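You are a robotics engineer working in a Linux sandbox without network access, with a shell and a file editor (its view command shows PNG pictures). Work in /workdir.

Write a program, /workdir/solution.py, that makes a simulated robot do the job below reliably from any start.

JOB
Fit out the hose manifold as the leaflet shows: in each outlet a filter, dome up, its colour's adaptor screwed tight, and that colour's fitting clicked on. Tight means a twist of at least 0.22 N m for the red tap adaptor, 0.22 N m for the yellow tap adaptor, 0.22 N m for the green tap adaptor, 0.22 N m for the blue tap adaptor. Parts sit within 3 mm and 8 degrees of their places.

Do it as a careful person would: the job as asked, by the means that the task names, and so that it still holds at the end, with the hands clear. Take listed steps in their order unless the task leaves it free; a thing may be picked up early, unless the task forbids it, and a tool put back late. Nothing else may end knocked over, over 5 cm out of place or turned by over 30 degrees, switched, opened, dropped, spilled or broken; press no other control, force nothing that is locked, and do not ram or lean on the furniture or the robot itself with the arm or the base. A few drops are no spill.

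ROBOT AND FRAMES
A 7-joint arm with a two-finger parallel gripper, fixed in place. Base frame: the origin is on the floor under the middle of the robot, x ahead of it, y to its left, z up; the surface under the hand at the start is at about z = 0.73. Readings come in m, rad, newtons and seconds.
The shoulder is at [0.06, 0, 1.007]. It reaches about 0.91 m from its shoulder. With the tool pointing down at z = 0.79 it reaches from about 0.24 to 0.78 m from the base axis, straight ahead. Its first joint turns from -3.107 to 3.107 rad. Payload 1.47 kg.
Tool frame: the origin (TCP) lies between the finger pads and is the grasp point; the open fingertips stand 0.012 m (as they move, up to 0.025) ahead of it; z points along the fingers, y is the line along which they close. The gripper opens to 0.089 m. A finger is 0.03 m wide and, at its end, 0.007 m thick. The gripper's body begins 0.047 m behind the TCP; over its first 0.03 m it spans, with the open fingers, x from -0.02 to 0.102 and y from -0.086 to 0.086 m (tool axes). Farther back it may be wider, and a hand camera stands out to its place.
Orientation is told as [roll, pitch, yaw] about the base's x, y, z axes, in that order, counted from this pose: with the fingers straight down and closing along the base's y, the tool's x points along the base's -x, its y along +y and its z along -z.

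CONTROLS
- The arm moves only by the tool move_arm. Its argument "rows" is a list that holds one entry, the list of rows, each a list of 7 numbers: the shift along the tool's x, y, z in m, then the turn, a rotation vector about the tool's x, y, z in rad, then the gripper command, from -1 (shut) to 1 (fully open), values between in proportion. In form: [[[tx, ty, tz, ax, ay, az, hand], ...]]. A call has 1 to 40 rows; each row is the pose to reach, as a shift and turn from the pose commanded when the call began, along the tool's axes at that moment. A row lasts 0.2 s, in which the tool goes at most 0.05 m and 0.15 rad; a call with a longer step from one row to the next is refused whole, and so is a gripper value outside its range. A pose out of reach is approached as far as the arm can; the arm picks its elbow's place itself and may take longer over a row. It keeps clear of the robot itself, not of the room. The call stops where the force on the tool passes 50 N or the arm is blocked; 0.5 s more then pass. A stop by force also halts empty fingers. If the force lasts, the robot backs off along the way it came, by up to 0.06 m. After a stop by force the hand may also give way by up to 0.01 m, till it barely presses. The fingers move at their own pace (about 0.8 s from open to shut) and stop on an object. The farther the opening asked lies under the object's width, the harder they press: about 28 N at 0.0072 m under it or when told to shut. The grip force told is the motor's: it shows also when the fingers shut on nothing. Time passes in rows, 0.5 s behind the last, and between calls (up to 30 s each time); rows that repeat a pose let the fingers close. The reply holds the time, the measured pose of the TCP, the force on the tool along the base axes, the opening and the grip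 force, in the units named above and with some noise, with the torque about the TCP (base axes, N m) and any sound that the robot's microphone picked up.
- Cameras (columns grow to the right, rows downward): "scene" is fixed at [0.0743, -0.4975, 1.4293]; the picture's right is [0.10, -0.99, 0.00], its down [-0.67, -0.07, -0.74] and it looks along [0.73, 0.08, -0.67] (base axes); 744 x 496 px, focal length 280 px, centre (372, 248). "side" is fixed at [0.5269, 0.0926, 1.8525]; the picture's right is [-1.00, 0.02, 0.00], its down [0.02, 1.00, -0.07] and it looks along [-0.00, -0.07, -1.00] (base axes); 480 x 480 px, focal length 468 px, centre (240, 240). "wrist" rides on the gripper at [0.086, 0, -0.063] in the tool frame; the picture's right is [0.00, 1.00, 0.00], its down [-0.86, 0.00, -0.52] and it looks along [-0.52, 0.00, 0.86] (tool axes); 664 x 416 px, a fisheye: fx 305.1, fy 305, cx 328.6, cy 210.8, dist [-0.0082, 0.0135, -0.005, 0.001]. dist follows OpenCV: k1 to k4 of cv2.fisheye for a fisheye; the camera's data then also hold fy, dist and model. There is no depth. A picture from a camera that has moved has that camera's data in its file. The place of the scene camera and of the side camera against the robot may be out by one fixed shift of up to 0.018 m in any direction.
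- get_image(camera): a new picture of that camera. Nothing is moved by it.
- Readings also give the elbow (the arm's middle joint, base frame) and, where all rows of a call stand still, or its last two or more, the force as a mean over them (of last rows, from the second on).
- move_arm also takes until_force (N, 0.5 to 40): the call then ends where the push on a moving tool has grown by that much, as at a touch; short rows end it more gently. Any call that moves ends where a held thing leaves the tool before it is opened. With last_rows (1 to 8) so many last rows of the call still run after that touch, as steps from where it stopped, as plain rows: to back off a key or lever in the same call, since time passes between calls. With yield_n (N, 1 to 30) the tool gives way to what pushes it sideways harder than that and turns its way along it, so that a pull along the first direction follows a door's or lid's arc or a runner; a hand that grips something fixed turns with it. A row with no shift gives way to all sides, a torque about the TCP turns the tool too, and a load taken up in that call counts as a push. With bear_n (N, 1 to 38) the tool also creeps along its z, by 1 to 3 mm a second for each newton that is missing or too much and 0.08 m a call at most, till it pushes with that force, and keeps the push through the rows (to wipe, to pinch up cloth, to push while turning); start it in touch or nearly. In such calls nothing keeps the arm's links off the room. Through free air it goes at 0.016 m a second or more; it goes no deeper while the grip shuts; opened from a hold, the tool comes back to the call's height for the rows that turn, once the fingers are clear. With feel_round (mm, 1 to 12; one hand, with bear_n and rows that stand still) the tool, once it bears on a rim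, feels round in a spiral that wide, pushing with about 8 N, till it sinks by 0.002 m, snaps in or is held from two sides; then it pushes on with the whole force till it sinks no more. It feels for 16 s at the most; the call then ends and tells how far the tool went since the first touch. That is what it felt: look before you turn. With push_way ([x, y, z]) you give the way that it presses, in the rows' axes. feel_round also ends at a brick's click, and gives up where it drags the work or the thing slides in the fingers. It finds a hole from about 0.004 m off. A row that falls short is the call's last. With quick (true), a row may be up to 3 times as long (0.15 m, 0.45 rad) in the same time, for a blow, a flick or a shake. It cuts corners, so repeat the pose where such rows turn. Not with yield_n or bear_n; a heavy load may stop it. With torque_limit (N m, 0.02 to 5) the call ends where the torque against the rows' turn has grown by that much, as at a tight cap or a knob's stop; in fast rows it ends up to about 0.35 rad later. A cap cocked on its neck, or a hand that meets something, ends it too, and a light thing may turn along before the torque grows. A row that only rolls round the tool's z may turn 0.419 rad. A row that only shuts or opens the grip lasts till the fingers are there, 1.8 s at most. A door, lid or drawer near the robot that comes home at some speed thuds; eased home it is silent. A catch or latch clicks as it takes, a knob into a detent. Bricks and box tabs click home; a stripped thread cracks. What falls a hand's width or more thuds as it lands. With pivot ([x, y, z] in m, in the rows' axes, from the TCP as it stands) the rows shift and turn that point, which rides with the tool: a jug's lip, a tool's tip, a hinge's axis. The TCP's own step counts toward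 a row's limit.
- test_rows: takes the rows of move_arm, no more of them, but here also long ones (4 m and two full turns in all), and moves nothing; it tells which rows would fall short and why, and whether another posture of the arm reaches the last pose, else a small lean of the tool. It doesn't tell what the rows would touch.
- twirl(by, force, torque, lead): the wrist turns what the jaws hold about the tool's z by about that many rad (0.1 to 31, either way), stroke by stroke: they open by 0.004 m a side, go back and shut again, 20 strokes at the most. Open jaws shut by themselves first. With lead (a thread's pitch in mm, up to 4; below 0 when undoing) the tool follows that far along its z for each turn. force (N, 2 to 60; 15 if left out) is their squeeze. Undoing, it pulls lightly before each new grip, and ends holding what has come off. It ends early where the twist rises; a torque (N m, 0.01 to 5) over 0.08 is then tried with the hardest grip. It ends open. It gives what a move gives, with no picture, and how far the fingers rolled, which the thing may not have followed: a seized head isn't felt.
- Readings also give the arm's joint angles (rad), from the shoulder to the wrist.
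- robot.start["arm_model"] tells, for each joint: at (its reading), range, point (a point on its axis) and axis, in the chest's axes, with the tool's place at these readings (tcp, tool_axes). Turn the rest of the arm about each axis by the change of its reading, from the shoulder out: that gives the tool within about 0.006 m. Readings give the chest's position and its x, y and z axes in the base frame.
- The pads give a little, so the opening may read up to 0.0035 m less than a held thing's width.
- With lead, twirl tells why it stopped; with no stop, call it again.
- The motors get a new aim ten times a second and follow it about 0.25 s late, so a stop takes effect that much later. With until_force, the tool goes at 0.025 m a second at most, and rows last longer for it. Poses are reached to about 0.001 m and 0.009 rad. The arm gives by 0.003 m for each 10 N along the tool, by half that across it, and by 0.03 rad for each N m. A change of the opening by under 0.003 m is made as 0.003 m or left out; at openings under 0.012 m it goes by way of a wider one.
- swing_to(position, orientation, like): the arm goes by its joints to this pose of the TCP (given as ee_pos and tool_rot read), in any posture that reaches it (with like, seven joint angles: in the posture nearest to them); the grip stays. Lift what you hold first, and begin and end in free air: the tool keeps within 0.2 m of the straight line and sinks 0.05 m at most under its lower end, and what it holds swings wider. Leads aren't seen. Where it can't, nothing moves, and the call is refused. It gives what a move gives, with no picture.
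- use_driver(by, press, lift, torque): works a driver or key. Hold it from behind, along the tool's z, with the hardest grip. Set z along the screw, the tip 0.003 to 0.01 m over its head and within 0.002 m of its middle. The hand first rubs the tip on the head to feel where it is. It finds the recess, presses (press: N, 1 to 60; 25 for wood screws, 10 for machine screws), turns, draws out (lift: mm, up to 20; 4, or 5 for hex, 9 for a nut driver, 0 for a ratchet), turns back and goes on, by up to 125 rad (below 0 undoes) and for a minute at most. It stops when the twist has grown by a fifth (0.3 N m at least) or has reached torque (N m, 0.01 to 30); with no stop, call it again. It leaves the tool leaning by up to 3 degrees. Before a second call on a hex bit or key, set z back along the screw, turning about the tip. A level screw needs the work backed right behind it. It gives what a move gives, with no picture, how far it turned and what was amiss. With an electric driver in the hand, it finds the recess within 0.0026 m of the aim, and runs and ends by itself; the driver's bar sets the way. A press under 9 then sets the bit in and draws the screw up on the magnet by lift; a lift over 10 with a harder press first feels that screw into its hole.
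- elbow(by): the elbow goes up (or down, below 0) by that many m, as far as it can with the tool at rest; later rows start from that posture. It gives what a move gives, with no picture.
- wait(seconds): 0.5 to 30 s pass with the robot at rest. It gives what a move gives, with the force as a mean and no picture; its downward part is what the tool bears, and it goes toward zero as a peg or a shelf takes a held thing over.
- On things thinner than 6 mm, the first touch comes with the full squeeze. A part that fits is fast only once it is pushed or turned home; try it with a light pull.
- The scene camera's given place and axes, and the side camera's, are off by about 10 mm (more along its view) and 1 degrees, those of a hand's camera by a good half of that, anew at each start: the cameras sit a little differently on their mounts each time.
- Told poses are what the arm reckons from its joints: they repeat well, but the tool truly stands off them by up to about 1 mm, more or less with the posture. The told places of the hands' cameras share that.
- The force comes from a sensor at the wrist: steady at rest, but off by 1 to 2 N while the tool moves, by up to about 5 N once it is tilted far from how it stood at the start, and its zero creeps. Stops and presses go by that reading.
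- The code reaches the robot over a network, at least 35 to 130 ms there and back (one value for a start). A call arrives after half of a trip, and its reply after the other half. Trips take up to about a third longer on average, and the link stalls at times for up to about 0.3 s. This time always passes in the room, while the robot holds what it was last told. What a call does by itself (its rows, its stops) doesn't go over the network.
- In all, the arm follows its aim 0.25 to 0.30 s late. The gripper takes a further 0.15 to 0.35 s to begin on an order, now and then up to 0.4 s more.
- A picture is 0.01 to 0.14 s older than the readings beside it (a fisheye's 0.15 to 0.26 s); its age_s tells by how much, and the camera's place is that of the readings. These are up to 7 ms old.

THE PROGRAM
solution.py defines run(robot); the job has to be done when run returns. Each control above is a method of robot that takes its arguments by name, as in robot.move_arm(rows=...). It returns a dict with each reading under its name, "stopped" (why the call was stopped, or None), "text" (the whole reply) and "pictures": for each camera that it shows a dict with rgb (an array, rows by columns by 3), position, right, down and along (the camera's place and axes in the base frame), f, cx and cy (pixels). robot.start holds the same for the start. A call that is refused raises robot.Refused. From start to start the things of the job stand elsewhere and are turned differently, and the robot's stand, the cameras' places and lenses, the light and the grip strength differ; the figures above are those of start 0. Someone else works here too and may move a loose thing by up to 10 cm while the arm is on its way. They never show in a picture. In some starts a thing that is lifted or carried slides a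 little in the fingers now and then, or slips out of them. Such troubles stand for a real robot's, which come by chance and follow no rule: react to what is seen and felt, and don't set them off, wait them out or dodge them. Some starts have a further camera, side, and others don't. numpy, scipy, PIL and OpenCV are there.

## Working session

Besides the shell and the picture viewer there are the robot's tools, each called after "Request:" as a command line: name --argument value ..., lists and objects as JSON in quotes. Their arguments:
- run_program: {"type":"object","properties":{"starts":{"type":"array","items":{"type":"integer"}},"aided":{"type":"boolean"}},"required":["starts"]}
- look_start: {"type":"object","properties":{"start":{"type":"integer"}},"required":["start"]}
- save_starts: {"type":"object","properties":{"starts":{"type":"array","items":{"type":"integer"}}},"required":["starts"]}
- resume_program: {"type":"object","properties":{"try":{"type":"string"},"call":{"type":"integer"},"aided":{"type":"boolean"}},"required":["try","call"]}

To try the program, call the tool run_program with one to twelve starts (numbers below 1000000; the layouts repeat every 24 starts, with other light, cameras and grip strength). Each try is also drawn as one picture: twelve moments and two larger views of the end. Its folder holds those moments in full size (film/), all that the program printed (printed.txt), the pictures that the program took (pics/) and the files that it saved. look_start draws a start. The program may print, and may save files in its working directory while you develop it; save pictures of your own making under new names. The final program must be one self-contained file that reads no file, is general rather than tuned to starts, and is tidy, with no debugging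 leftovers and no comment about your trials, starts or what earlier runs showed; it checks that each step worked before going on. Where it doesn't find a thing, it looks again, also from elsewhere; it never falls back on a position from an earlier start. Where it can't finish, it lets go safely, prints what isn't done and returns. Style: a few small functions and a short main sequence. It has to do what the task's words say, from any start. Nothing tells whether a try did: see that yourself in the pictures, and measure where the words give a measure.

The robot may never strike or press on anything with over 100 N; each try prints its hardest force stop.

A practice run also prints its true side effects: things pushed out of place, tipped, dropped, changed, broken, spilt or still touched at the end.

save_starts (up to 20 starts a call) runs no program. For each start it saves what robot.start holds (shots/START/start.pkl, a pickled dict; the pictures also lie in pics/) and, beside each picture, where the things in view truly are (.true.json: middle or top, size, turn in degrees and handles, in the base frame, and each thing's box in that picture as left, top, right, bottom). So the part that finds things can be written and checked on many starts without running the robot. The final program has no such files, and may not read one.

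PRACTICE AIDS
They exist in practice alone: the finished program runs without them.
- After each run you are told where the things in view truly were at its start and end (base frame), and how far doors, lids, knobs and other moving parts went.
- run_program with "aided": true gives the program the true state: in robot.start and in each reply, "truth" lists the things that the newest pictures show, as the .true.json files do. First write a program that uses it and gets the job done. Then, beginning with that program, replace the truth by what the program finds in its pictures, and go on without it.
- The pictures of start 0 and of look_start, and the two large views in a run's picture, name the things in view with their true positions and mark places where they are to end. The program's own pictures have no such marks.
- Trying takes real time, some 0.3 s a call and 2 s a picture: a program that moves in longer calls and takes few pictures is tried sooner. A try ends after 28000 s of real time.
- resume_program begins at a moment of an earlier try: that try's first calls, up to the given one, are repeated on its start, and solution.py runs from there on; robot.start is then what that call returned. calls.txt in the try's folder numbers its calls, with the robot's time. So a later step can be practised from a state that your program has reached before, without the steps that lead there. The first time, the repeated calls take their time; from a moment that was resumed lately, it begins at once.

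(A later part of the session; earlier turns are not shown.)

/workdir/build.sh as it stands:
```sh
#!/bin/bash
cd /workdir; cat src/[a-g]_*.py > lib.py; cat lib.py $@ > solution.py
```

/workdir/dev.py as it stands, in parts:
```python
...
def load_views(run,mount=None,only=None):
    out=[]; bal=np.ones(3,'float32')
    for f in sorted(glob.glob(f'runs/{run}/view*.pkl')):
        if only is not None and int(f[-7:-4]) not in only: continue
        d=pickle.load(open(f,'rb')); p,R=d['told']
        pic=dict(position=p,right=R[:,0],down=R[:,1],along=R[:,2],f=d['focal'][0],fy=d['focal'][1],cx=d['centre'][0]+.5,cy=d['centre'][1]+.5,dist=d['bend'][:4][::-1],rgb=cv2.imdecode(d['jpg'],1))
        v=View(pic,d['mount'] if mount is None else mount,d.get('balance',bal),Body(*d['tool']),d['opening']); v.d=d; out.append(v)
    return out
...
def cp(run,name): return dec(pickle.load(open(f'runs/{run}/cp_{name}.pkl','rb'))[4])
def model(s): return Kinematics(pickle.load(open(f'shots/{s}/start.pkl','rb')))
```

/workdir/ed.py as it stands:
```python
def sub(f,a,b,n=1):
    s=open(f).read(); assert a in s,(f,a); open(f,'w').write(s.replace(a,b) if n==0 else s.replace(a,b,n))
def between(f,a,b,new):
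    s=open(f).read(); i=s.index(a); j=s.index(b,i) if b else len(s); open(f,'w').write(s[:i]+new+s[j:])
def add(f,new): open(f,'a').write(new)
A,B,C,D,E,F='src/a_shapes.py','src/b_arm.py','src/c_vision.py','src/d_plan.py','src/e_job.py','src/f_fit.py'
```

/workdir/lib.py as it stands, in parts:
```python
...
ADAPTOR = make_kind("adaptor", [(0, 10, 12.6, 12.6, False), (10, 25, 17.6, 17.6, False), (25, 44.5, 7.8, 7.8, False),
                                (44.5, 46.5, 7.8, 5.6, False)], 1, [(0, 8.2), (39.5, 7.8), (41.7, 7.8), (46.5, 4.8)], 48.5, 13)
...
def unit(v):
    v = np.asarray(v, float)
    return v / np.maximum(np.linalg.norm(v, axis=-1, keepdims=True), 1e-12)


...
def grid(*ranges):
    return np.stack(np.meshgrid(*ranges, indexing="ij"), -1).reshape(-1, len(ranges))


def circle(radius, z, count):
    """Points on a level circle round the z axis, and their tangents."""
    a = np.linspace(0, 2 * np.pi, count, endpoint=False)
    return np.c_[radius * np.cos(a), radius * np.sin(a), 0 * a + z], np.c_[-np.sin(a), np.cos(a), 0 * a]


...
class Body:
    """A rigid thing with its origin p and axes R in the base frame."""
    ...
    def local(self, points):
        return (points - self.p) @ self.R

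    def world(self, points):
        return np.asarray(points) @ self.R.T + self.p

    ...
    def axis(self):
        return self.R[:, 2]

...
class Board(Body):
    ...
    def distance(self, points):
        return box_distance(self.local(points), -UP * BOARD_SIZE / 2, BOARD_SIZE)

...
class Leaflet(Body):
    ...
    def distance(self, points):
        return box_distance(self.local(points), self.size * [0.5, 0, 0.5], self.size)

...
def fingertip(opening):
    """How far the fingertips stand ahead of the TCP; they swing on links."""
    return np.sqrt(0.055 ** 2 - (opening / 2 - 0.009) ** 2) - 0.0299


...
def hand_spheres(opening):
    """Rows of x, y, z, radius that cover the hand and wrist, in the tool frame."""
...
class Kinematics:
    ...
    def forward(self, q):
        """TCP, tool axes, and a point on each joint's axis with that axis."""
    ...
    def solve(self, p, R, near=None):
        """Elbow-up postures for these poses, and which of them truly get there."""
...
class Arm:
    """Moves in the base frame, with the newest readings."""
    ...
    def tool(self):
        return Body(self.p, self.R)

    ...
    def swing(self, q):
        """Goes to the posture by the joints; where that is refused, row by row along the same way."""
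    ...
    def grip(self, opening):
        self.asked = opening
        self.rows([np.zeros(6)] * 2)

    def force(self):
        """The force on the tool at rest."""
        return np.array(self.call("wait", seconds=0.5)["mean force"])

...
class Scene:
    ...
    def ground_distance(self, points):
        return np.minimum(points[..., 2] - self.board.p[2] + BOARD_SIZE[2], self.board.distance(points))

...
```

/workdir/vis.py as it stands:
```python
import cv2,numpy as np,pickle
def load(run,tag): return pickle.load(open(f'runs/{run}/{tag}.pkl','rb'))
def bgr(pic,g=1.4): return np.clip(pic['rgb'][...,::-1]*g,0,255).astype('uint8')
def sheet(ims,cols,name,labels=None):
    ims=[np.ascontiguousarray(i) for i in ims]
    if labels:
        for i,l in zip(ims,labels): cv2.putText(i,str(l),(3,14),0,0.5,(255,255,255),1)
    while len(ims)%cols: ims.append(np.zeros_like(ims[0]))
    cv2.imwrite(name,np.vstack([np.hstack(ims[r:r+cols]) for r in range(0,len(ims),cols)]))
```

Request:
run_program --starts '[0,2,3,5]'

```text
start 0: the program ran to its end; ended at 1968 s after 885 calls; force stops 0; side effects: none; picture: runs/020_start0/film.png
truly, at the start (base frame, m): hose manifold middle [0.583, 0.274, 0.771], turned 96.0 degrees; filter washer middle [0.748, 0.1, 0.749], turned 78.0 degrees; filter washer middle [0.714, -0.26, 0.749], turned 167.0 degrees; filter washer middle [0.472, 0.029, 0.749], turned -48.0 degrees; filter washer middle [0.475, -0.149, 0.749], turned -144.0 degrees; red tap adaptor middle [0.536, -0.259, 0.76], turned -165.0 degrees; red hose coupler middle [0.713, -0.051, 0.758], turned -164.0 degrees; yellow tap adaptor middle [0.639, -0.008, 0.76], turned 117.0 degrees; yellow drip reducer middle [0.683, -0.421, 0.758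], turned -157.0 degrees; green tap adaptor middle [0.707, -0.211, 0.76], turned 174.0 degrees; green end stop middle [0.682, 0.351, 0.758], turned 119.0 degrees; blue tap adaptor middle [0.748, -0.106, 0.76], turned 119.0 degrees; blue hose coupler middle [0.743, -0.371, 0.758], turned -144.0 degrees; hose manifold board middle [0.619, -0.034, 0.736], turned -89.0 degrees
truly, at the end (base frame, m): hose manifold middle [0.582, 0.219, 0.771], turned 96.0 degrees; filter washer middle [0.578, 0.255, 0.795], turned 33.0 degrees; filter washer middle [0.57, 0.324, 0.795], turned -119.0 degrees; filter washer middle [0.593, 0.117, 0.795], turned -49.0 degrees; filter washer middle [0.585, 0.187, 0.795], turned -118.0 degrees; red tap adaptor middle [0.593, 0.116, 0.814], turned -96.0 degrees; red hose coupler middle [0.593, 0.116, 0.842], turned 104.0 degrees; yellow tap adaptor middle [0.585, 0.186, 0.814], turned -98.0 degrees; yellow drip reducer middle [0.585, 0.186, 0.843], turned 141.0 degrees; green tap adaptor middle [0.577, 0.256, 0.814], turned 74.0 degrees; green end stop middle [0.577, 0.256, 0.833], turned 99.0 degrees; blue tap adaptor middle [0.569, 0.325, 0.814], turned -97.0 degrees; blue hose coupler middle [0.569, 0.325, 0.842], turned -165.0 degrees; hose manifold board middle [0.619, -0.034, 0.736], turned -89.0 degrees
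yellow outlet, reducer: the yellow reducer has shifted in the fingers
yellow outlet, reducer: the yellow reducer has shifted in the fingers
All four outlets are fitted out.

start 2: the program ran to its end; ended at 1817 s after 801 calls; force stops 0; side effects: none; picture: runs/020_start2/film.png
truly, at the start (base frame, m): hose manifold middle [0.47, 0.038, 0.771], turned -8.0 degrees; filter washer middle [0.778, 0.314, 0.749], turned -73.0 degrees; filter washer middle [0.654, 0.395, 0.749], turned -3.0 degrees; filter washer middle [0.743, -0.149, 0.749], turned -52.0 degrees; filter washer middle [0.673, 0.204, 0.749], turned -12.0 degrees; red tap adaptor middle [0.61, -0.067, 0.76], turned 157.0 degrees; red hose coupler middle [0.594, 0.376, 0.758], turned 101.0 degrees; yellow tap adaptor middle [0.542, 0.243, 0.76], turned -152.0 degrees; yellow drip reducer middle [0.595, -0.217, 0.758], turned 178.0 degrees; green tap adaptor middle [0.748, -0.224, 0.76], turned 125.0 degrees; green end stop middle [0.583, 0.32, 0.758], turned 77.0 degrees; blue tap adaptor middle [0.709, 0.089, 0.76], turned 112.0 degrees; blue hose coupler middle [0.723, -0.065, 0.758], turned 148.0 degrees; hose manifold board middle [0.615, 0.065, 0.736], turned -94.0 degrees
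truly, at the end (base frame, m): hose manifold middle [0.53, 0.015, 0.771], turned 60.0 degrees; filter washer middle [0.584, 0.107, 0.795], turned -110.0 degrees; filter washer middle [0.549, 0.047, 0.795], turned -64.0 degrees; filter washer middle [0.514, -0.013, 0.795], turned -70.0 degrees; filter washer middle [0.478, -0.073, 0.795], turned -63.0 degrees; red tap adaptor middle [0.477, -0.074, 0.814], turned 23.0 degrees; red hose coupler middle [0.652, 0.225, 0.758], turned 91.0 degrees; yellow tap adaptor middle [0.513, -0.013, 0.814], turned 97.0 degrees; yellow drip reducer middle [0.595, -0.217, 0.758], turned 178.0 degrees; green tap adaptor middle [0.548, 0.047, 0.814], turned -149.0 degrees; green end stop middle [0.584, 0.32, 0.758], turned 79.0 degrees; blue tap adaptor middle [0.584, 0.107, 0.814], turned -11.0 degrees; blue hose coupler middle [0.724, -0.065, 0.758], turned 121.0 degrees; hose manifold board middle [0.615, 0.065, 0.736], turned -94.0 degrees; hose manifold leaflet middle [0.921, 0.109, 0.863], turned -89.0 degrees
red outlet, coupler: a move was stopped: stopped in row 9: the force on the tool changed by as much as was asked; the commanded pose now lies on the row's line, as far along as the tool got
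red outlet, coupler: a move was stopped: stopped in row 9: the force on the tool changed by as much as was asked; the commanded pose now lies on the row's line, as far along as the tool got
red outlet, coupler: a move was stopped: stopped in row 8: the force on the tool changed by as much as was asked; the commanded pose now lies on the row's line, as far along as the tool got
red outlet, coupler: a move was stopped: stopped in row 9: the force on the tool changed by as much as was asked; the commanded pose now lies on the row's line, as far along as the tool got
red outlet, coupler: a move was stopped: stopped in row 9: the force on the tool changed by as much as was asked; the commanded pose now lies on the row's line, as far along as the tool got
red outlet, coupler: a move was stopped: stopped in row 8: the force on the tool changed by as much as was asked; the commanded pose now lies on the row's line, as far along as the tool got
red outlet, coupler: a move was stopped: stopped in row 8: the force on the tool changed by as much as was asked; the commanded pose now lies on the row's line, as far along as the tool got
red outlet, coupler: a move was stopped: stopped in row 8: the force on the tool changed by as much as was asked; the commanded pose now lies on the row's line, as far along as the tool got
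red outlet, coupler: a move was stopped: stopped in row 8: the force on the tool changed by as much as was asked; the commanded pose now lies on the row's line, as far along as the tool got
red outlet, coupler: a move was stopped: stopped in row 8: the force on the tool changed by as much as was asked; the commanded pose now lies on the row's line, as far along as the tool got
Stopped, as it was tried ten times. Not done: coupler (red outlet), reducer (yellow outlet), end stop (green outlet), coupler (blue outlet)

start 3: the program ran to its end; ended at 2052 s after 967 calls; force stops 0; side effects: none; picture: runs/020_start3/film.png
truly, at the start (base frame, m): hose manifold middle [0.466, 0.047, 0.771], turned 94.0 degrees; filter washer middle [0.717, 0.145, 0.749], turned 121.0 degrees; filter washer middle [0.63, 0.03, 0.749], turned 120.0 degrees; filter washer middle [0.579, -0.334, 0.749], turned 150.0 degrees; filter washer middle [0.621, -0.074, 0.749], turned -93.0 degrees; red tap adaptor middle [0.733, -0.058, 0.76], turned -160.0 degrees; red hose coupler middle [0.611, 0.32, 0.758], turned 83.0 degrees; yellow tap adaptor middle [0.58, 0.261, 0.76], turned 129.0 degrees; yellow drip reducer middle [0.498, -0.189, 0.758], turned -151.0 degrees; green tap adaptor middle [0.762, -0.361, 0.76], turned -139.0 degrees; green end stop middle [0.767, 0.018, 0.758], turned 149.0 degrees; blue tap adaptor middle [0.718, 0.086, 0.76], turned -153.0 degrees; blue hose coupler middle [0.676, 0.015, 0.758], turned -178.0 degrees; hose manifold board middle [0.622, 0.001, 0.736], turned -92.0 degrees
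truly, at the end (base frame, m): hose manifold middle [0.498, 0.046, 0.771], turned 86.0 degrees; filter washer middle [0.506, 0.153, 0.795], turned 104.0 degrees; filter washer middle [0.496, 0.013, 0.795], turned 117.0 degrees; filter washer middle [0.501, 0.083, 0.795], turned 176.0 degrees; red tap adaptor middle [0.491, -0.056, 0.814], turned -92.0 degrees; red hose coupler middle [0.491, -0.056, 0.842], turned 79.0 degrees; yellow tap adaptor middle [0.496, 0.014, 0.814], turned -114.0 degrees; yellow drip reducer middle [0.496, 0.014, 0.843], turned -82.0 degrees; green tap adaptor middle [0.501, 0.083, 0.814], turned 45.0 degrees; green end stop middle [0.501, 0.083, 0.833], turned -172.0 degrees; blue tap adaptor middle [0.505, 0.153, 0.814], turned -144.0 degrees; blue hose coupler middle [0.505, 0.153, 0.842], turned -101.0 degrees; hose manifold board middle [0.622, 0.001, 0.736], turned -92.0 degrees
red outlet, adaptor: a move was stopped: the held thing left the tool; the commanded pose is now the measured one
yellow outlet, reducer: a move was stopped: the held thing left the tool; the commanded pose is now the measured one
yellow outlet, reducer: the yellow reducer has shifted in the fingers
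blue outlet, coupler: a move was stopped: the held thing left the tool; the commanded pose is now the measured one
All four outlets are fitted out.

start 5: the program ran to its end; ended at 2163 s after 909 calls; force stops 0; side effects: none; picture: runs/020_start5/film.png
truly, at the start (base frame, m): hose manifold middle [0.468, -0.016, 0.77], turned -33.0 degrees; filter washer middle [0.727, 0.11, 0.749], turned -159.0 degrees; filter washer middle [0.685, -0.302, 0.749], turned -32.0 degrees; filter washer middle [0.726, 0.191, 0.749], turned -77.0 degrees; filter washer middle [0.74, 0.056, 0.749], turned 179.0 degrees; red tap adaptor middle [0.541, -0.223, 0.76], turned 174.0 degrees; red hose coupler middle [0.684, 0.336, 0.758], turned -140.0 degrees; yellow tap adaptor middle [0.622, 0.272, 0.76], turned 163.0 degrees; yellow drip reducer middle [0.726, -0.388, 0.758], turned -1.0 degrees; green tap adaptor middle [0.678, -0.005, 0.76], turned -160.0 degrees; green end stop middle [0.568, 0.247, 0.758], turned -66.0 degrees; blue tap adaptor middle [0.734, -0.06, 0.76], turned 92.0 degrees; blue hose coupler middle [0.596, -0.301, 0.758], turned -156.0 degrees; hose manifold board middle [0.638, -0.015, 0.736], turned -90.0 degrees
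truly, at the end (base frame, m): hose manifold middle [0.547, 0.004, 0.771], turned -68.0 degrees; filter washer middle [0.51, 0.099, 0.795], turned -148.0 degrees; filter washer middle [0.56, -0.032, 0.795], turned -168.0 degrees; filter washer middle [0.586, -0.096, 0.795], turned 55.0 degrees; filter washer middle [0.534, 0.034, 0.795], turned 48.0 degrees; red tap adaptor middle [0.509, 0.099, 0.814], turned 74.0 degrees; red hose coupler middle [0.509, 0.099, 0.842], turned -91.0 degrees; yellow tap adaptor middle [0.535, 0.034, 0.814], turned 73.0 degrees; yellow drip reducer middle [0.636, -0.212, 0.758], turned -30.0 degrees; green tap adaptor middle [0.561, -0.031, 0.814], turned -82.0 degrees; green end stop middle [0.568, 0.247, 0.758], turned -66.0 degrees; blue tap adaptor middle [0.587, -0.096, 0.814], turned -103.0 degrees; blue hose coupler middle [0.597, -0.303, 0.758], turned -157.0 degrees; hose manifold board middle [0.638, -0.015, 0.736], turned -90.0 degrees; hose manifold leaflet middle [0.919, -0.088, 0.863], turned -88.0 degrees
blue outlet, filter: a move was stopped: the held thing left the tool; the commanded pose is now the measured one
red outlet, adaptor: the red adaptor has moved
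yellow outlet, reducer: a move was stopped: stopped in row 9: the force on the tool changed by as much as was asked; the commanded pose now lies on the row's line, as far along as the tool got
yellow outlet, reducer: a move was stopped: stopped in row 9: the force on the tool changed by as much as was asked; the commanded pose now lies on the row's line, as far along as the tool got
yellow outlet, reducer: a move was stopped: stopped in row 9: the force on the tool changed by as much as was asked; the commanded pose now lies on the row's line, as far along as the tool got
yellow outlet, reducer: a move was stopped: stopped in row 9: the force on the tool changed by as much as was asked; the commanded pose now lies on the row's line, as far along as the tool got
yellow outlet, reducer: a move was stopped: stopped in row 9: the force on the tool changed by as much as was asked; the commanded pose now lies on the row's line, as far along as the tool got
yellow outlet, reducer: a move was stopped: stopped in row 9: the force on the tool changed by as much as was asked; the commanded pose now lies on the row's line, as far along as the tool got
yellow outlet, reducer: a move was stopped: stopped in row 8: the force on the tool changed by as much as was asked; the commanded pose now lies on the row's line, as far along as the tool got
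yellow outlet, reducer: a move was stopped: stopped in row 9: the force on the tool changed by as much as was asked; the commanded pose now lies on the row's line, as far along as the tool got
yellow outlet, reducer: a move was stopped: stopped in row 8: the force on the tool changed by as much as was asked; the commanded pose now lies on the row's line, as far along as the tool got
yellow outlet, reducer: a move was stopped: stopped in row 8: the force on the tool changed by as much as was asked; the commanded pose now lies on the row's line, as far along as the tool got
Stopped, as it was tried ten times. Not done: reducer (yellow outlet), end stop (green outlet), coupler (blue outlet)
```

```bash
cd /workdir; for s in 2 5; do echo == $s; grep -n "TROUBLE" runs/020_start$s/log.txt | head -2 | cut -c1-80; done; n=$(grep -n "TROUBLE" runs/020_start2/log.txt | head -1 | cut -d: -f1); sed -n "$((n-32)),$((n+2))p" runs/020_start2/log.txt | cut -c1-220
```

```text
== 2
441:TROUBLE a move was stopped: stopped in row 9: the force on the tool changed 
461:TROUBLE a move was stopped: stopped in row 9: the force on the tool changed 
== 5
106:TROUBLE a move was stopped: the held thing left the tool; the commanded pose
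152:TROUBLE the red adaptor has moved
512 swing_to   t 1293.3 [0.5504 0.3804 0.8463] w 0.0888 F [-0.1  0.1  0. ] g 0.0  
inspect red coupler 0.87 [0.5944 0.3763 0.7581] [ 0.822   0.5652 -0.0695] 99
relay red coupler [0.5944 0.3763 0.7581] [ 0.822   0.5652 -0.0695] tool z [ 0.348  -0.1617 -0.9235] -> [0.6546 0.2256 0.7577] [-0.5    0.866 -0.   ] [-0.1294  0.2241 -0.9659]
515 swing_to   t 1299.3 [0.5623 0.3874 0.8358] w 0.0888 F [-0.3 -0.1 -0.5] g 0.1  
516 move_arm 2  t 1301.2 [0.5617 0.388  0.8369] w 0.0449 F [ 0.  -0.1 -0.2] g 0.0  
pick red coupler [ 0.0737 -0.0253 -0.    ] 0.77 0.86 101
519 move_arm 1  t 1303.2 [0.567  0.3837 0.8188] w 0.0449 F [-0.2  0.   0. ] g 0.1  
520 move_arm 8 {'until_force': 6} t 1305.4 [0.578  0.3741 0.7808] w 0.0449 F [ 0.   0.1 -0.2] g 0.1  
521 move_arm 2  t 1307.0 [0.5778 0.3741 0.7806] w 0.0319 F [-0.1  0.  -0.1] g 27.7  
522 move_arm 5  t 1308.7 [0.5621 0.3874 0.8368] w 0.0319 F [-0.2  0.2 -0.2] g 27.6  
523 swing_to   t 1309.6 [0.5527 0.3801 0.866 ] w 0.0319 F [ 0.1 -0.3 -0.4] g 27.8  
524 swing_to   t 1313.0 [0.6522 0.2069 0.8703] w 0.0319 F [ 0.3  0.3 -0.5] g 27.6  
525 swing_to   t 1314.7 [0.6626 0.2106 0.8407] w 0.0319 F [ 0.4  0.3 -0.4] g 27.8  
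held red coupler [ 0.0101 -0.      0.0262] [ 0.9665 -0.      0.2565] | 1.52 [-0.2025 -0.5313  0.749 ] 0.00 | 1.59 [-0.5115 -0.5268  1.3146] 0.03 102
528 move_arm 1  t 1318.9 [0.6641 0.211  0.8414] w 0.0319 F [ 0.   0.5 -0.4] g 28.3  
529 move_arm 11 {'until_force': 5} t 1321.8 [0.6635 0.2114 0.7888] w 0.0319 F [ 0.1  0.2 -0.1] g 28.2  
530 move_arm 14 {'until_force': 3} t 1324.4 [0.664  0.2113 0.7814] w 0.0319 F [0.4 0.3 0.4] g 28.1 stopped in row 11: the force on the tool changed by as much  
put 0.00017598565883791828
531 move_arm 2  t 1326.7 [0.663  0.2116 0.7802] w 0.0528 F [0.2 0.1 0.3] g 0.0  
532 move_arm 5  t 1328.3 [0.6624 0.2123 0.8403] w 0.0528 F [0.4 0.3 0.1] g 0.0  
533 move_arm 2  t 1329.9 [0.6633 0.2117 0.8404] w 0.0888 F [ 0.3  0.2 -0.1] g 0.0  
534 swing_to   t 1332.0 [0.6307 0.1881 0.8481] w 0.0888 F [0.5 0.1 0.2] g 0.0  
537 swing_to   t 1336.0 [0.6132 0.2403 0.8474] w 0.0888 F [-0.4 -0.1  0. ] g 0.1  
inspect red coupler 0.84 [0.6523 0.2246 0.7582] [-0.4853  0.8722 -0.062 ] 103
relay red coupler [0.6523 0.2246 0.7582] [-0.4853  0.8722 -0.062 ] tool z [ 0.4148 -0.7455 -0.5217] -> [0.6546 0.2256 0.767 ] [ 0. -0.  1.] [-0.2868  0.4967 -0.8192]
540 swing_to   t 1341.5 [0.6021 0.2371 0.8775] w 0.0888 F [-0.4 -0.1  0. ] g 0.1  
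541 swing_to   t 1343.8 [0.6253 0.2477 0.859 ] w 0.0888 F [-1.  -0.2 -0.4] g 0.1  
542 swing_to   t 1344.7 [0.6374 0.2522 0.8292] w 0.0888 F [-1.6  0.1 -0.2] g 0.1  
543 move_arm 2  t 1346.3 [0.6373 0.2521 0.8292] w 0.0444 F [-1.1 -0.1 -0.3] g 0.1  
pick red coupler [ 0.2406  0.0236 -0.    ] 0.86 0.91 105
546 move_arm 1  t 1348.4 [0.641  0.2462 0.8101] w 0.0444 F [-1.1 -0.2 -0.2] g 0.0  
547 move_arm 9 {'until_force': 6} t 1351.1 [0.6479 0.235  0.7777] w 0.0444 F [-1.2  0.2 -0.1] g 0.1 stopped in row 9: the force on the tool changed by as much a 
TROUBLE a move was stopped: stopped in row 9: the force on the tool changed by as much as was asked; the commanded pose now lies on the row's line, as far along as the tool got
548 move_arm 2  t 1352.5 [0.6469 0.2349 0.7779] w 0.0564 F [-1.  -0.4  1.7] g 0.1  
549 move_arm 23 {'until_force': 10} t 1357.7 [0.6466 0.2359 0.892 ] w 0.0564 F [-1.2 -0.2 -0.4] g 0.0  
```

```bash
cd /workdir && n=$(grep -n "TROUBLE a move was stopped: stopped in row" runs/020_start5/log.txt | head -1 | cut -d: -f1); sed -n "$((n-26)),$((n+2))p" runs/020_start5/log.txt | cut -c1-220
```

```text
643 move_arm 2  t 1617.5 [ 0.7258 -0.3667  0.7743] w 0.0319 F [ 0.6  0.3 -0.1] g 27.8  
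644 move_arm 4  t 1619.0 [ 0.7263 -0.3546  0.8334] w 0.0319 F [ 0.3  0.6 -1. ] g 27.7  
645 swing_to   t 1620.5 [ 0.65   -0.1952  0.834 ] w 0.0319 F [0.9 0.  0.2] g 27.7  
held yellow reducer [-0.0122  0.      0.0254] [-0.8658 -0.      0.5004] | 1.48 [-0.1199  0.5808 -0.2063] 0.00 | 1.48 [5.8036 0.6608 6.9367] 0.39 132
648 move_arm 1  t 1626.0 [ 0.65   -0.1954  0.8338] w 0.0319 F [ 0.6  0.5 -0.2] g 28.2  
649 move_arm 11 {'until_force': 5} t 1628.8 [ 0.6501 -0.1946  0.7804] w 0.0319 F [ 0.5  0.6 -0.3] g 28.0  
650 move_arm 14 {'until_force': 3} t 1631.5 [ 0.6499 -0.1948  0.7743] w 0.0319 F [0.8 0.2 0.5] g 28.0 stopped in row 10: the force on the tool changed by as much  
put 0.0009513643356664492
651 move_arm 2  t 1633.0 [ 0.6499 -0.1948  0.7743] w 0.0519 F [0.6 0.3 0. ] g 0.1  
652 move_arm 5  t 1634.7 [ 0.6501 -0.1952  0.8343] w 0.0519 F [ 0.5  0.4 -0.2] g 0.0  
653 move_arm 2  t 1636.3 [ 0.6501 -0.1952  0.8342] w 0.0887 F [ 0.6  0.5 -0.2] g 0.1  
654 swing_to   t 1637.3 [ 0.6266 -0.189   0.8948] w 0.0887 F [ 0.6  0.4 -0.2] g 0.0  
655 swing_to   t 1639.6 [ 0.574  -0.2213  0.9084] w 0.0887 F [ 0.6  0.8 -0.5] g 0.1  
656 swing_to   t 1640.8 [ 0.5965 -0.2303  0.8484] w 0.0887 F [ 0.7  0.5 -0.1] g 0.0  
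659 swing_to   t 1645.0 [ 0.6141 -0.178   0.8483] w 0.0887 F [ 0.7  0.5 -0.1] g 0.2  
inspect yellow reducer 0.81 [ 0.6364 -0.2132  0.7584] [-0.4962 -0.8682  0.006 ] 133
relay yellow reducer [ 0.6364 -0.2132  0.7584] [-0.4962 -0.8682  0.006 ] tool z [ 0.4283  0.7492 -0.5052] -> [ 0.6386 -0.2156  0.768 ] [ 0. -0.  1.] [-0.25  -0.433 -0.866]
662 swing_to   t 1655.0 [ 0.5904 -0.172   0.9086] w 0.0887 F [ 1.   0.4 -0.1] g 0.0  
REFUSED [-0.194  0.138 -0.08   2.215 -0.794  0.419  0.801] [-0.8082  0.662   0.0819  1.5873  0.9803  1.3763 -2.2439]
664 move_arm 30  t 1661.7 [ 0.5333 -0.2422  0.8356] w 0.0887 F [ 0.6  0.2 -0.1] g 0.0  
665 move_arm 30  t 1668.3 [ 0.5989 -0.2303  0.8868] w 0.0887 F [ 0.8  0.6 -0.4] g 0.0  
666 swing_to   t 1669.7 [ 0.6225 -0.2387  0.8265] w 0.0887 F [ 1.   0.9 -0.3] g 0.0  
667 move_arm 2  t 1671.5 [ 0.6221 -0.2388  0.8265] w 0.0441 F [ 0.8  0.5 -0.3] g 0.1  
pick yellow reducer [-0.1513 -0.0407  0.    ] 0.8 0.84 135
670 move_arm 1  t 1673.7 [ 0.6256 -0.2318  0.8086] w 0.0441 F [ 0.9  0.6 -0.1] g 0.2  
671 move_arm 9 {'until_force': 6} t 1676.3 [ 0.6317 -0.2222  0.7778] w 0.0441 F [0.9 0.8 0.3] g 0.0 stopped in row 9: the force on the tool changed by as much a 
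TROUBLE a move was stopped: stopped in row 9: the force on the tool changed by as much as was asked; the commanded pose now lies on the row's line, as far along as the tool got
672 move_arm 2  t 1677.7 [ 0.6317 -0.2223  0.778 ] w 0.056 F [0.8 0.6 0.4] g 0.0  
673 move_arm 23 {'until_force': 10} t 1682.9 [ 0.6313 -0.2225  0.8925] w 0.056 F [ 1.   0.5 -0.5] g 0.1  
```

```bash
cd /workdir && cat > t10.py <<'E'
from dev import *
for run,name,vi in (('020_start2','8',105),('020_start5','9',135)):
    sc=cp(run,name)
    print([(str(p),p.p.round(3),p.axis.round(2)) for p in sc.parts])
    v=load_views(run,only=[vi])[0]
    print(v.tool.p,v.tool.R)
    tcp={'020_start2':[0.6479,0.235,0.7777],'020_start5':[0.6317,-0.2222,0.7778]}[run]
    T=Body(tcp,v.tool.R)
    for p in sc.parts:
        if np.linalg.norm(p.p-T.p)<0.15:
            S=hand_spheres(0.044); d=p.distance(T.world(S[:,:3]))-S[:,3]
            print(p,T.local(p.p),d.min(),S[d.argmin()])
E
python t10.py; ls runs/020_start2/film | head -20
```

```text
[('green end stop', array([0.582, 0.32 , 0.758]), array([ 0., -0.,  1.])), ('red coupler', array([0.594, 0.376, 0.756]), array([ 0.82,  0.57, -0.06])), ('blue coupler', array([ 0.724, -0.065,  0.757]), array([-0.25,  0.97, -0.06])), ('yellow reducer', array([ 0.594, -0.216,  0.758]), array([0.04, 1.  , 0.07]))]
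[0.6373 0.2521 0.8291] [[ 0.2547 -0.874   0.4139]
 [-0.4562 -0.486  -0.7454]
 [ 0.8526  0.001  -0.5225]]
green end stop [-0.0724  0.0161 -0.0799] 0.014914686022196685 [ 0.     0.025 -0.095  0.04 ]
[('green end stop', array([0.569, 0.247, 0.758]), array([-0., -0.,  1.])), ('blue coupler', array([ 0.595, -0.302,  0.757]), array([ 0.26, -0.96, -0.07])), ('yellow reducer', array([ 0.726, -0.389,  0.758]), array([-0.03, -1.  ,  0.01]))]
[ 0.6221 -0.2388  0.8265] [[ 0.2473  0.869   0.4286]
 [ 0.4378 -0.4948  0.7507]
 [ 0.8644  0.002  -0.5028]]
blue coupler [-0.0619  0.008  -0.0652] 0.013197930414314605 [-0.016 -0.01  -0.051  0.009]
00_0s.png
01_39s.png
02_117s.png
03_168s.png
04_240s.png
05_343s.png
06_591s.png
07_876s.png
08_1100s.png
09_1305s.png
10_1607s.png
11_1817s.png
```

```bash
cd /workdir && python - <<'E'
import cv2,numpy as np
ims=[cv2.imread(f'runs/020_start2/film/{n}') for n in ('09_1305s.png','10_1607s.png')]
print([i.shape for i in ims])
cv2.imwrite('v/a.png',np.hstack(ims))
E
```

```text
[(400, 640, 3), (400, 640, 3)]
```

View /workdir/v/a.png

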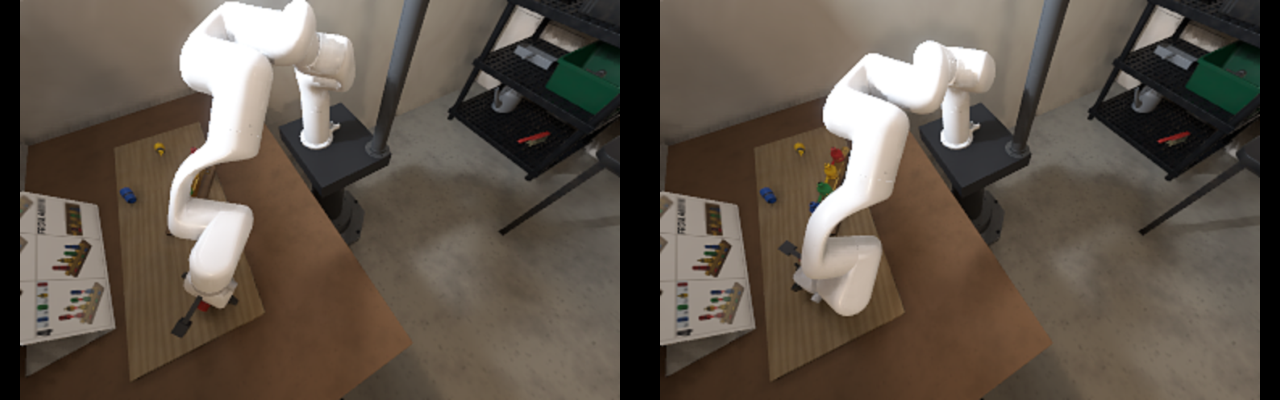

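```bash
cd /workdir && cat > exp8.py <<'E'

def run(robot):
    arm = Arm(robot)
    cam = robot.start['pictures']['scene']
    c, r, d, a = (np.array(cam[k]) for k in ('position', 'right', 'down', 'along'))
    print(c, a)
    out = []
    arm.grip(0.044)
    for k, (y, z) in enumerate([(a, r), (a, d), (np.cross(a, d), d), (-a, d), (unit(a + r), d), (unit(a - r), d)]):
        y = unit(y); z = unit(z - y * (z @ y)); R = np.c_[np.cross(y, z), y, z]
        p = c + 0.3 * a + 0.09 * z
        q, ok = arm.model.solve(p, R)
        print(k, ok, p)
        if not ok[0]: continue
        try: print(arm.swing(q[0]))
        except Trouble as t: print(t); continue
        arm.force()
        pic = robot.get_image(camera='scene')['pictures']['scene']
        out.append((pic, arm.p, arm.R, arm.q))
    _pk.dump(out, open('hand.pkl', 'wb'))
E
./build.sh dev_hook.py exp8.py
```

```text
(no output)
```

Request:
run_program --starts '[0]'

```text
start 0: the program ran to its end; ended at 34 s after 19 calls; force stops 0; side effects: none; picture: runs/021_start0/film.png
truly, at the start (base frame, m): hose manifold middle [0.583, 0.274, 0.771], turned 96.0 degrees; filter washer middle [0.748, 0.1, 0.749], turned 78.0 degrees; filter washer middle [0.714, -0.26, 0.749], turned 167.0 degrees; filter washer middle [0.472, 0.029, 0.749], turned -48.0 degrees; filter washer middle [0.475, -0.149, 0.749], turned -144.0 degrees; red tap adaptor middle [0.536, -0.259, 0.76], turned -165.0 degrees; red hose coupler middle [0.713, -0.051, 0.758], turned -164.0 degrees; yellow tap adaptor middle [0.639, -0.008, 0.76], turned 117.0 degrees; yellow drip reducer middle [0.683, -0.421, 0.758], turned -157.0 degrees; green tap adaptor middle [0.707, -0.211, 0.76], turned 174.0 degrees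; green end stop middle [0.682, 0.351, 0.758], turned 119.0 degrees; blue tap adaptor middle [0.748, -0.106, 0.76], turned 119.0 degrees; blue hose coupler middle [0.743, -0.371, 0.758], turned -144.0 degrees; hose manifold board middle [0.619, -0.034, 0.736], turned -89.0 degrees
truly, at the end (base frame, m): hose manifold middle [0.583, 0.274, 0.771], turned 96.0 degrees; filter washer middle [0.748, 0.1, 0.749], turned 78.0 degrees; filter washer middle [0.714, -0.26, 0.749], turned 167.0 degrees; filter washer middle [0.472, 0.029, 0.749], turned -48.0 degrees; filter washer middle [0.475, -0.149, 0.749], turned -144.0 degrees; red tap adaptor middle [0.536, -0.259, 0.76], turned -165.0 degrees; red hose coupler middle [0.713, -0.051, 0.758], turned -164.0 degrees; yellow tap adaptor middle [0.639, -0.008, 0.76], turned 117.0 degrees; yellow drip reducer middle [0.683, -0.421, 0.758], turned -157.0 degrees; green tap adaptor middle [0.707, -0.211, 0.76], turned 174.0 degrees; green end stop middle [0.682, 0.351, 0.758], turned 119.0 degrees; blue tap adaptor middle [0.748, -0.106, 0.76], turned 119.0 degrees; blue hose coupler middle [0.743, -0.371, 0.758], turned -144.0 degrees
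[ 0.0743 -0.4975  1.4293] [ 0.7343  0.0752 -0.6747]
0 [ True] [ 0.3038 -0.5645  1.2269]
None
1 [ True] [ 0.2342 -0.4811  1.1605]
None
2 [ True] [ 0.2342 -0.4811  1.1605]
None
3 [ True] [ 0.2342 -0.4811  1.1605]
None
4 [ True] [ 0.2342 -0.4811  1.1605]
None
5 [ True] [ 0.2342 -0.4811  1.1605]
None
```

```bash
cd /workdir && cat > t11.py <<'E'
from dev import *
out=pickle.load(open('runs/021_start0/hand.pkl','rb'))
ims=[]
for pic,p,R,q in out:
    k=3
    im=cv2.resize(np.clip(pic['rgb'][...,::-1]*1.2,0,255).astype('uint8'),None,fx=k,fy=k,interpolation=cv2.INTER_CUBIC)
    E=Body(pic['position'],np.c_[pic['right'],pic['down'],pic['along']])
    T=Body(p,R)
    for s in hand_spheres(0.044):
        x=E.local(T.world(s[:3])); u=(x[:2]/x[2]*pic['f']+[pic['cx'],pic['cy']])*k
        cv2.circle(im,tuple(u.astype(int)),max(1,int(s[3]/x[2]*pic['f']*k)),(255,0,255),1)
    ims.append(cv2.getRectSubPix(im,(640,640),(372*k,248*k)))
sheet([ims[i] for i in (1,2,3,0)],2,'v/a.png')
E
python t11.py
```

```text
(no output)
```

View /workdir/v/a.png

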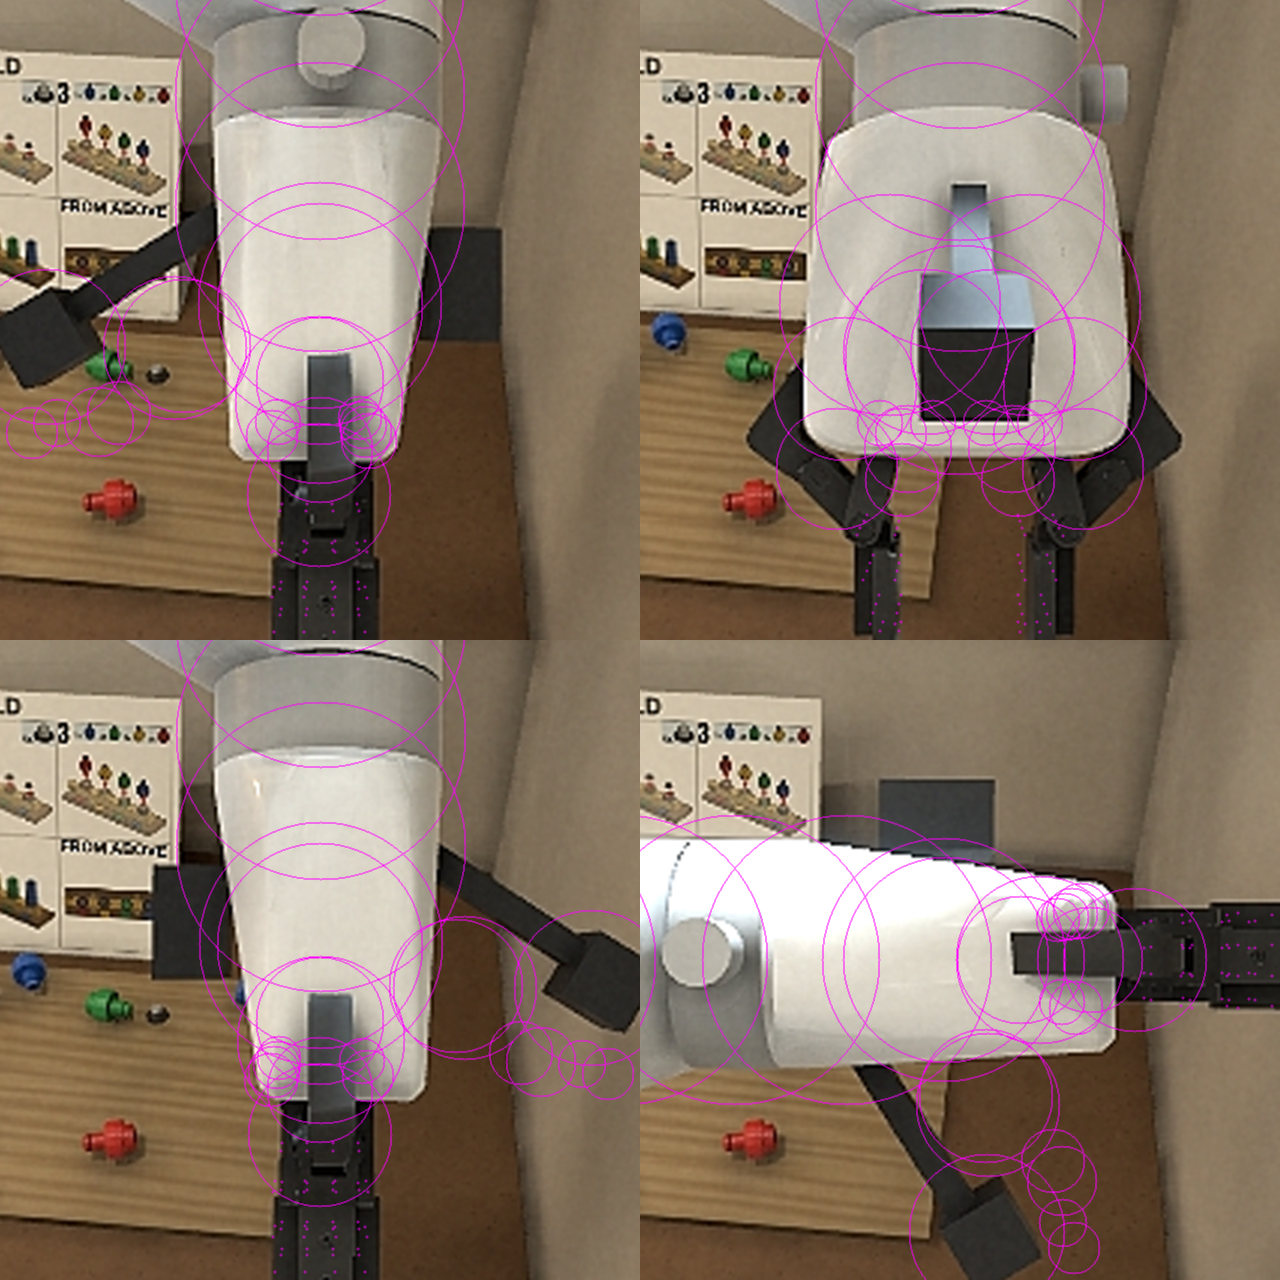

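```bash
cd /workdir && sed -i 's/for i in (1,2,3,0)/for i in (4,5)/' t11.py && python t11.py
```

```text
(no output)
```

View /workdir/v/a.png

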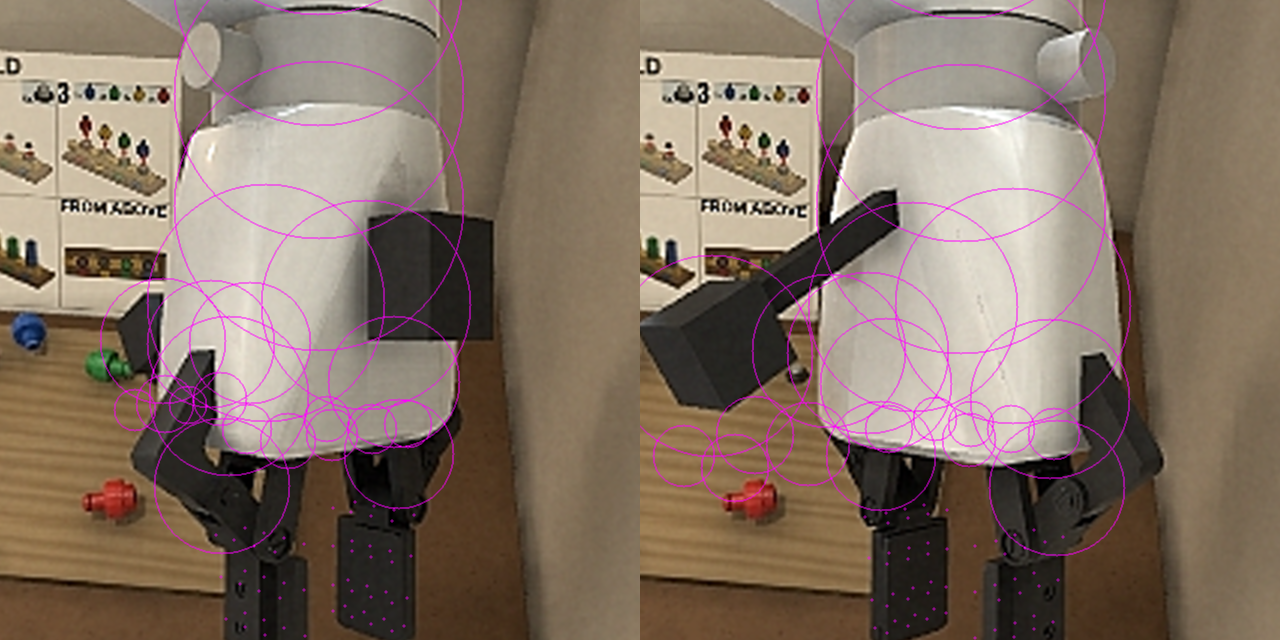

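```bash
cd /workdir
cat > e.py <<'E'
from ed import *
between(B,"    side += [(0, face + 0.022","    return np.vstack([side",'''    side += [(x, y, -0.057, 0.011) for x, y in grid([-0.014, 0.014], [0.012, 0.043])]
    side += [(0, face + 0.02, tip - 0.06, 0.02), (0, 0.054 + 0.45 * face, -0.056, 0.013), (0, 0.027, -0.082, 0.033),
             (0, 0.02, -0.112, 0.039), (0, 0.014, -0.14, 0.044), (-0.048, 0.005, -0.093, 0.017), (-0.048, 0.005, -0.111, 0.017)]
    middle = [(0.097, 0, -0.082, 0.027), (0.06, 0, -0.105, 0.015), (0, 0, -0.172, 0.06)]
    middle += [(0, 0, -z, 0.052) for z in (0.21, 0.25, 0.29)]
''')
E
python e.py && ./build.sh dev_hook.py && sed -i 's/for i in (4,5)/for i in (1,2,4,5)/' t11.py && python t11.py && python t10.py | grep -v "^\[" | grep -v "^ "; python t9.py
```

```text
green end stop [-0.0724  0.0161 -0.0799] -0.005127392168571289 [-0.048  0.005 -0.093  0.017]
blue coupler [-0.0619  0.008  -0.0652] -0.0009496634883737198 [-0.048  0.005 -0.093  0.017]
[ 0.8371 -0.2578  0.7466] [ 0.0104  0.9018 -0.4319] [ 0.8276 -0.0249  0.73  ] [-0.0319  0.9995  0.    ] [0.15 0.42 0.3 ] [ 0.62   -0.0189  0.742 ] -0.05222972044390664 0.023515223200152056
[('green adaptor', array([ 0.761, -0.203,  0.759])), ('red adaptor', array([ 0.837, -0.258,  0.747]))]
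all (0, [])
no neighbours (0, [])
no leaflet either (4, [(np.float64(1.72), -90, array([ 0.34, -0.41, -0.85])), (np.float64(1.72), 90, array([ 0.34, -0.41, -0.85])), (np.float64(1.76), -75, array([ 0.32, -0.63, -0.71]))])
no leaflet (4, [(np.float64(1.72), -90, array([ 0.34, -0.41, -0.85])), (np.float64(1.72), 90, array([ 0.34, -0.41, -0.85])), (np.float64(1.76), -75, array([ 0.32, -0.63, -0.71]))])
0.005 (0, [])
0.01 (0, [])
0.02 (4, [(np.float64(1.72), -90, array([ 0.34, -0.41, -0.85])), (np.float64(1.72), 90, array([ 0.34, -0.41, -0.85])), (np.float64(1.88), -75, array([ 0.32, -0.63, -0.71]))])
```

View /workdir/v/a.png

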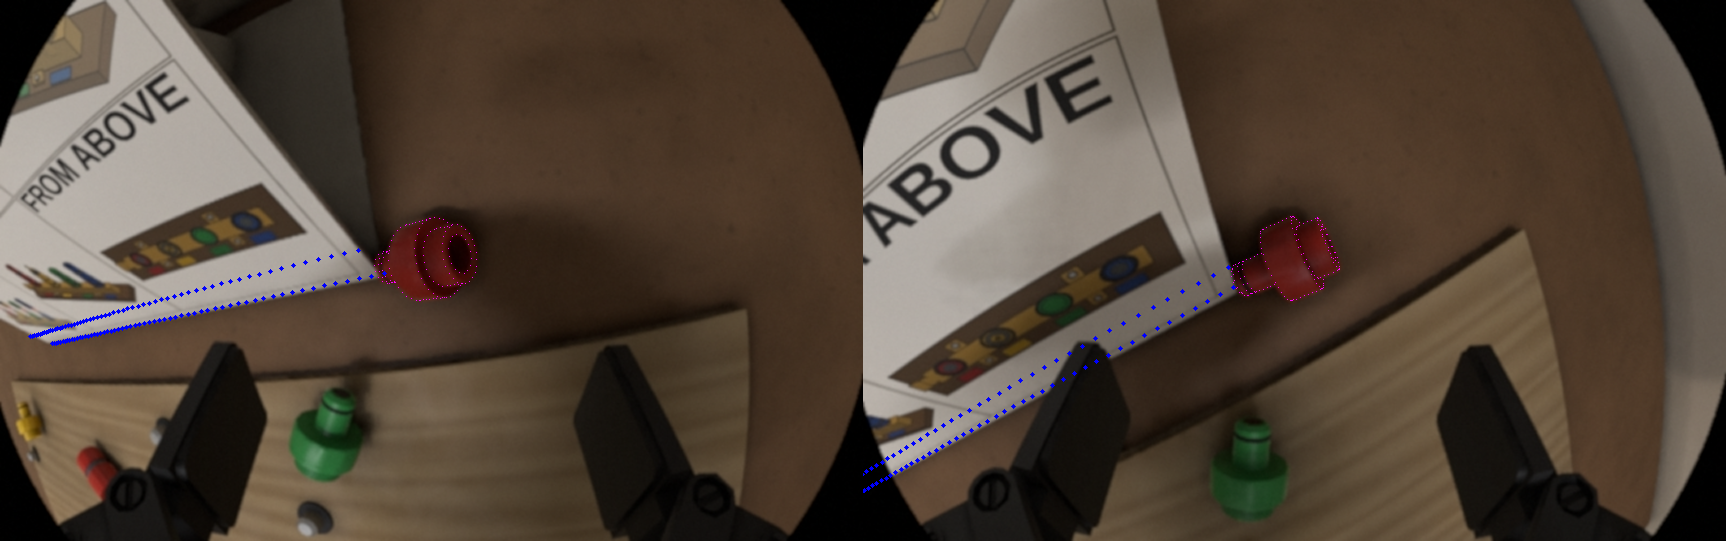

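```bash
cd /workdir && cat > t12.py <<'E'
from dev import *
sc=cp('007_start14','seen'); M=model(14)
sc.parts=[p for p in sc.parts if p is not None]
part=[p for p in sc.parts if p.colour=='red' and p.kind is ADAPTOR][0]
c=part.foot+part.axis*0.0175
print(c, M.low, M.high)
for roll in (15,20,25,30,35,40):
  row=[]
  for lean in (-30,-20,-10,0,10,20):
    z=unit([np.tan(np.radians(roll)),np.tan(np.radians(lean)),-1])
    y=unit(np.cross(z,part.axis)); 
    best=None
    for sgn in (1,-1):
        R=np.c_[np.cross(sgn*y,z),sgn*y,z]
        p=c-z*(fingertip(0.0352)-0.002)
        q,ok=M.solve(p,R)
        S=hand_spheres(0.043); P=S[:,:3]@R.T+p
        g=(sc.ground_distance(P)-S[:,3]).min(); l=(sc.leaflet.distance(P)-S[:,3]).min()
        e=np.linalg.norm(M.forward(q)[0][0]-p)
        r=(e<0.002,l,g,e,q[0,3])
        best=max(best,r) if best else r
    row.append('%d l%5.1f g%4.1f e%4.1f q%.2f'%(best[0],best[1]*1e3,best[2]*1e3,best[3]*1e3,best[4]))
  print(roll,' | '.join(row))
E
python t12.py
```

```text
[ 0.837  -0.2632  0.7492] [-3.0543 -2.0246 -3.0543 -0.0524 -3.0543 -1.6581 -3.0543] [3.0543 2.0595 3.0543 3.1591 3.0543 3.1067 3.0543]
15 0 l-18.3 g 4.8 e157.0 q0.62 | 0 l-13.9 g 6.5 e169.3 q0.62 | 0 l -2.9 g 8.3 e204.6 q0.62 | 0 l  6.3 g10.2 e272.4 q0.62 | 0 l 10.9 g 8.2 e284.0 q0.62 | 0 l 11.0 g 5.3 e374.1 q0.62
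20 1 l-11.9 g 2.9 e 0.0 q0.67 | 1 l -7.5 g 4.4 e 0.0 q0.64 | 0 l -0.4 g 6.0 e55.2 q0.62 | 0 l  7.6 g 7.6 e203.7 q0.62 | 0 l  9.8 g 6.3 e253.9 q0.62 | 0 l  9.8 g 3.4 e287.1 q0.62
25 1 l -6.4 g 1.1 e 0.0 q0.90 | 1 l -2.2 g 2.4 e 0.0 q0.90 | 1 l  3.6 g 3.7 e 0.0 q0.82 | 0 l  8.7 g 5.0 e 4.4 q0.62 | 0 l  8.7 g 4.7 e169.6 q0.62 | 0 l  8.6 g 1.9 e263.4 q0.62
30 1 l -0.8 g-0.7 e 0.0 q1.04 | 1 l  1.7 g 0.4 e 0.0 q1.05 | 1 l  5.8 g 1.5 e 0.0 q1.00 | 1 l  7.7 g 2.5 e 0.0 q0.88 | 1 l  7.7 g 3.3 e 0.0 q0.62 | 0 l  7.6 g 0.7 e195.3 q0.62
35 1 l  0.3 g-2.4 e 0.0 q1.14 | 1 l  4.3 g-1.5 e 0.0 q1.16 | 1 l  6.1 g-0.7 e 0.0 q1.12 | 1 l  6.8 g 0.2 e 0.0 q1.03 | 1 l  6.9 g 0.9 e 0.0 q0.87 | 0 l  6.7 g-0.2 e36.4 q0.62
40 1 l  3.6 g-4.0 e 0.0 q1.22 | 1 l  5.0 g-3.4 e 0.0 q1.23 | 1 l  5.3 g-2.7 e 0.0 q1.20 | 1 l  6.2 g-2.1 e 0.0 q1.12 | 1 l  6.1 g-1.6 e 0.0 q1.00 | 1 l  5.9 g-1.2 e 0.0 q0.80
```

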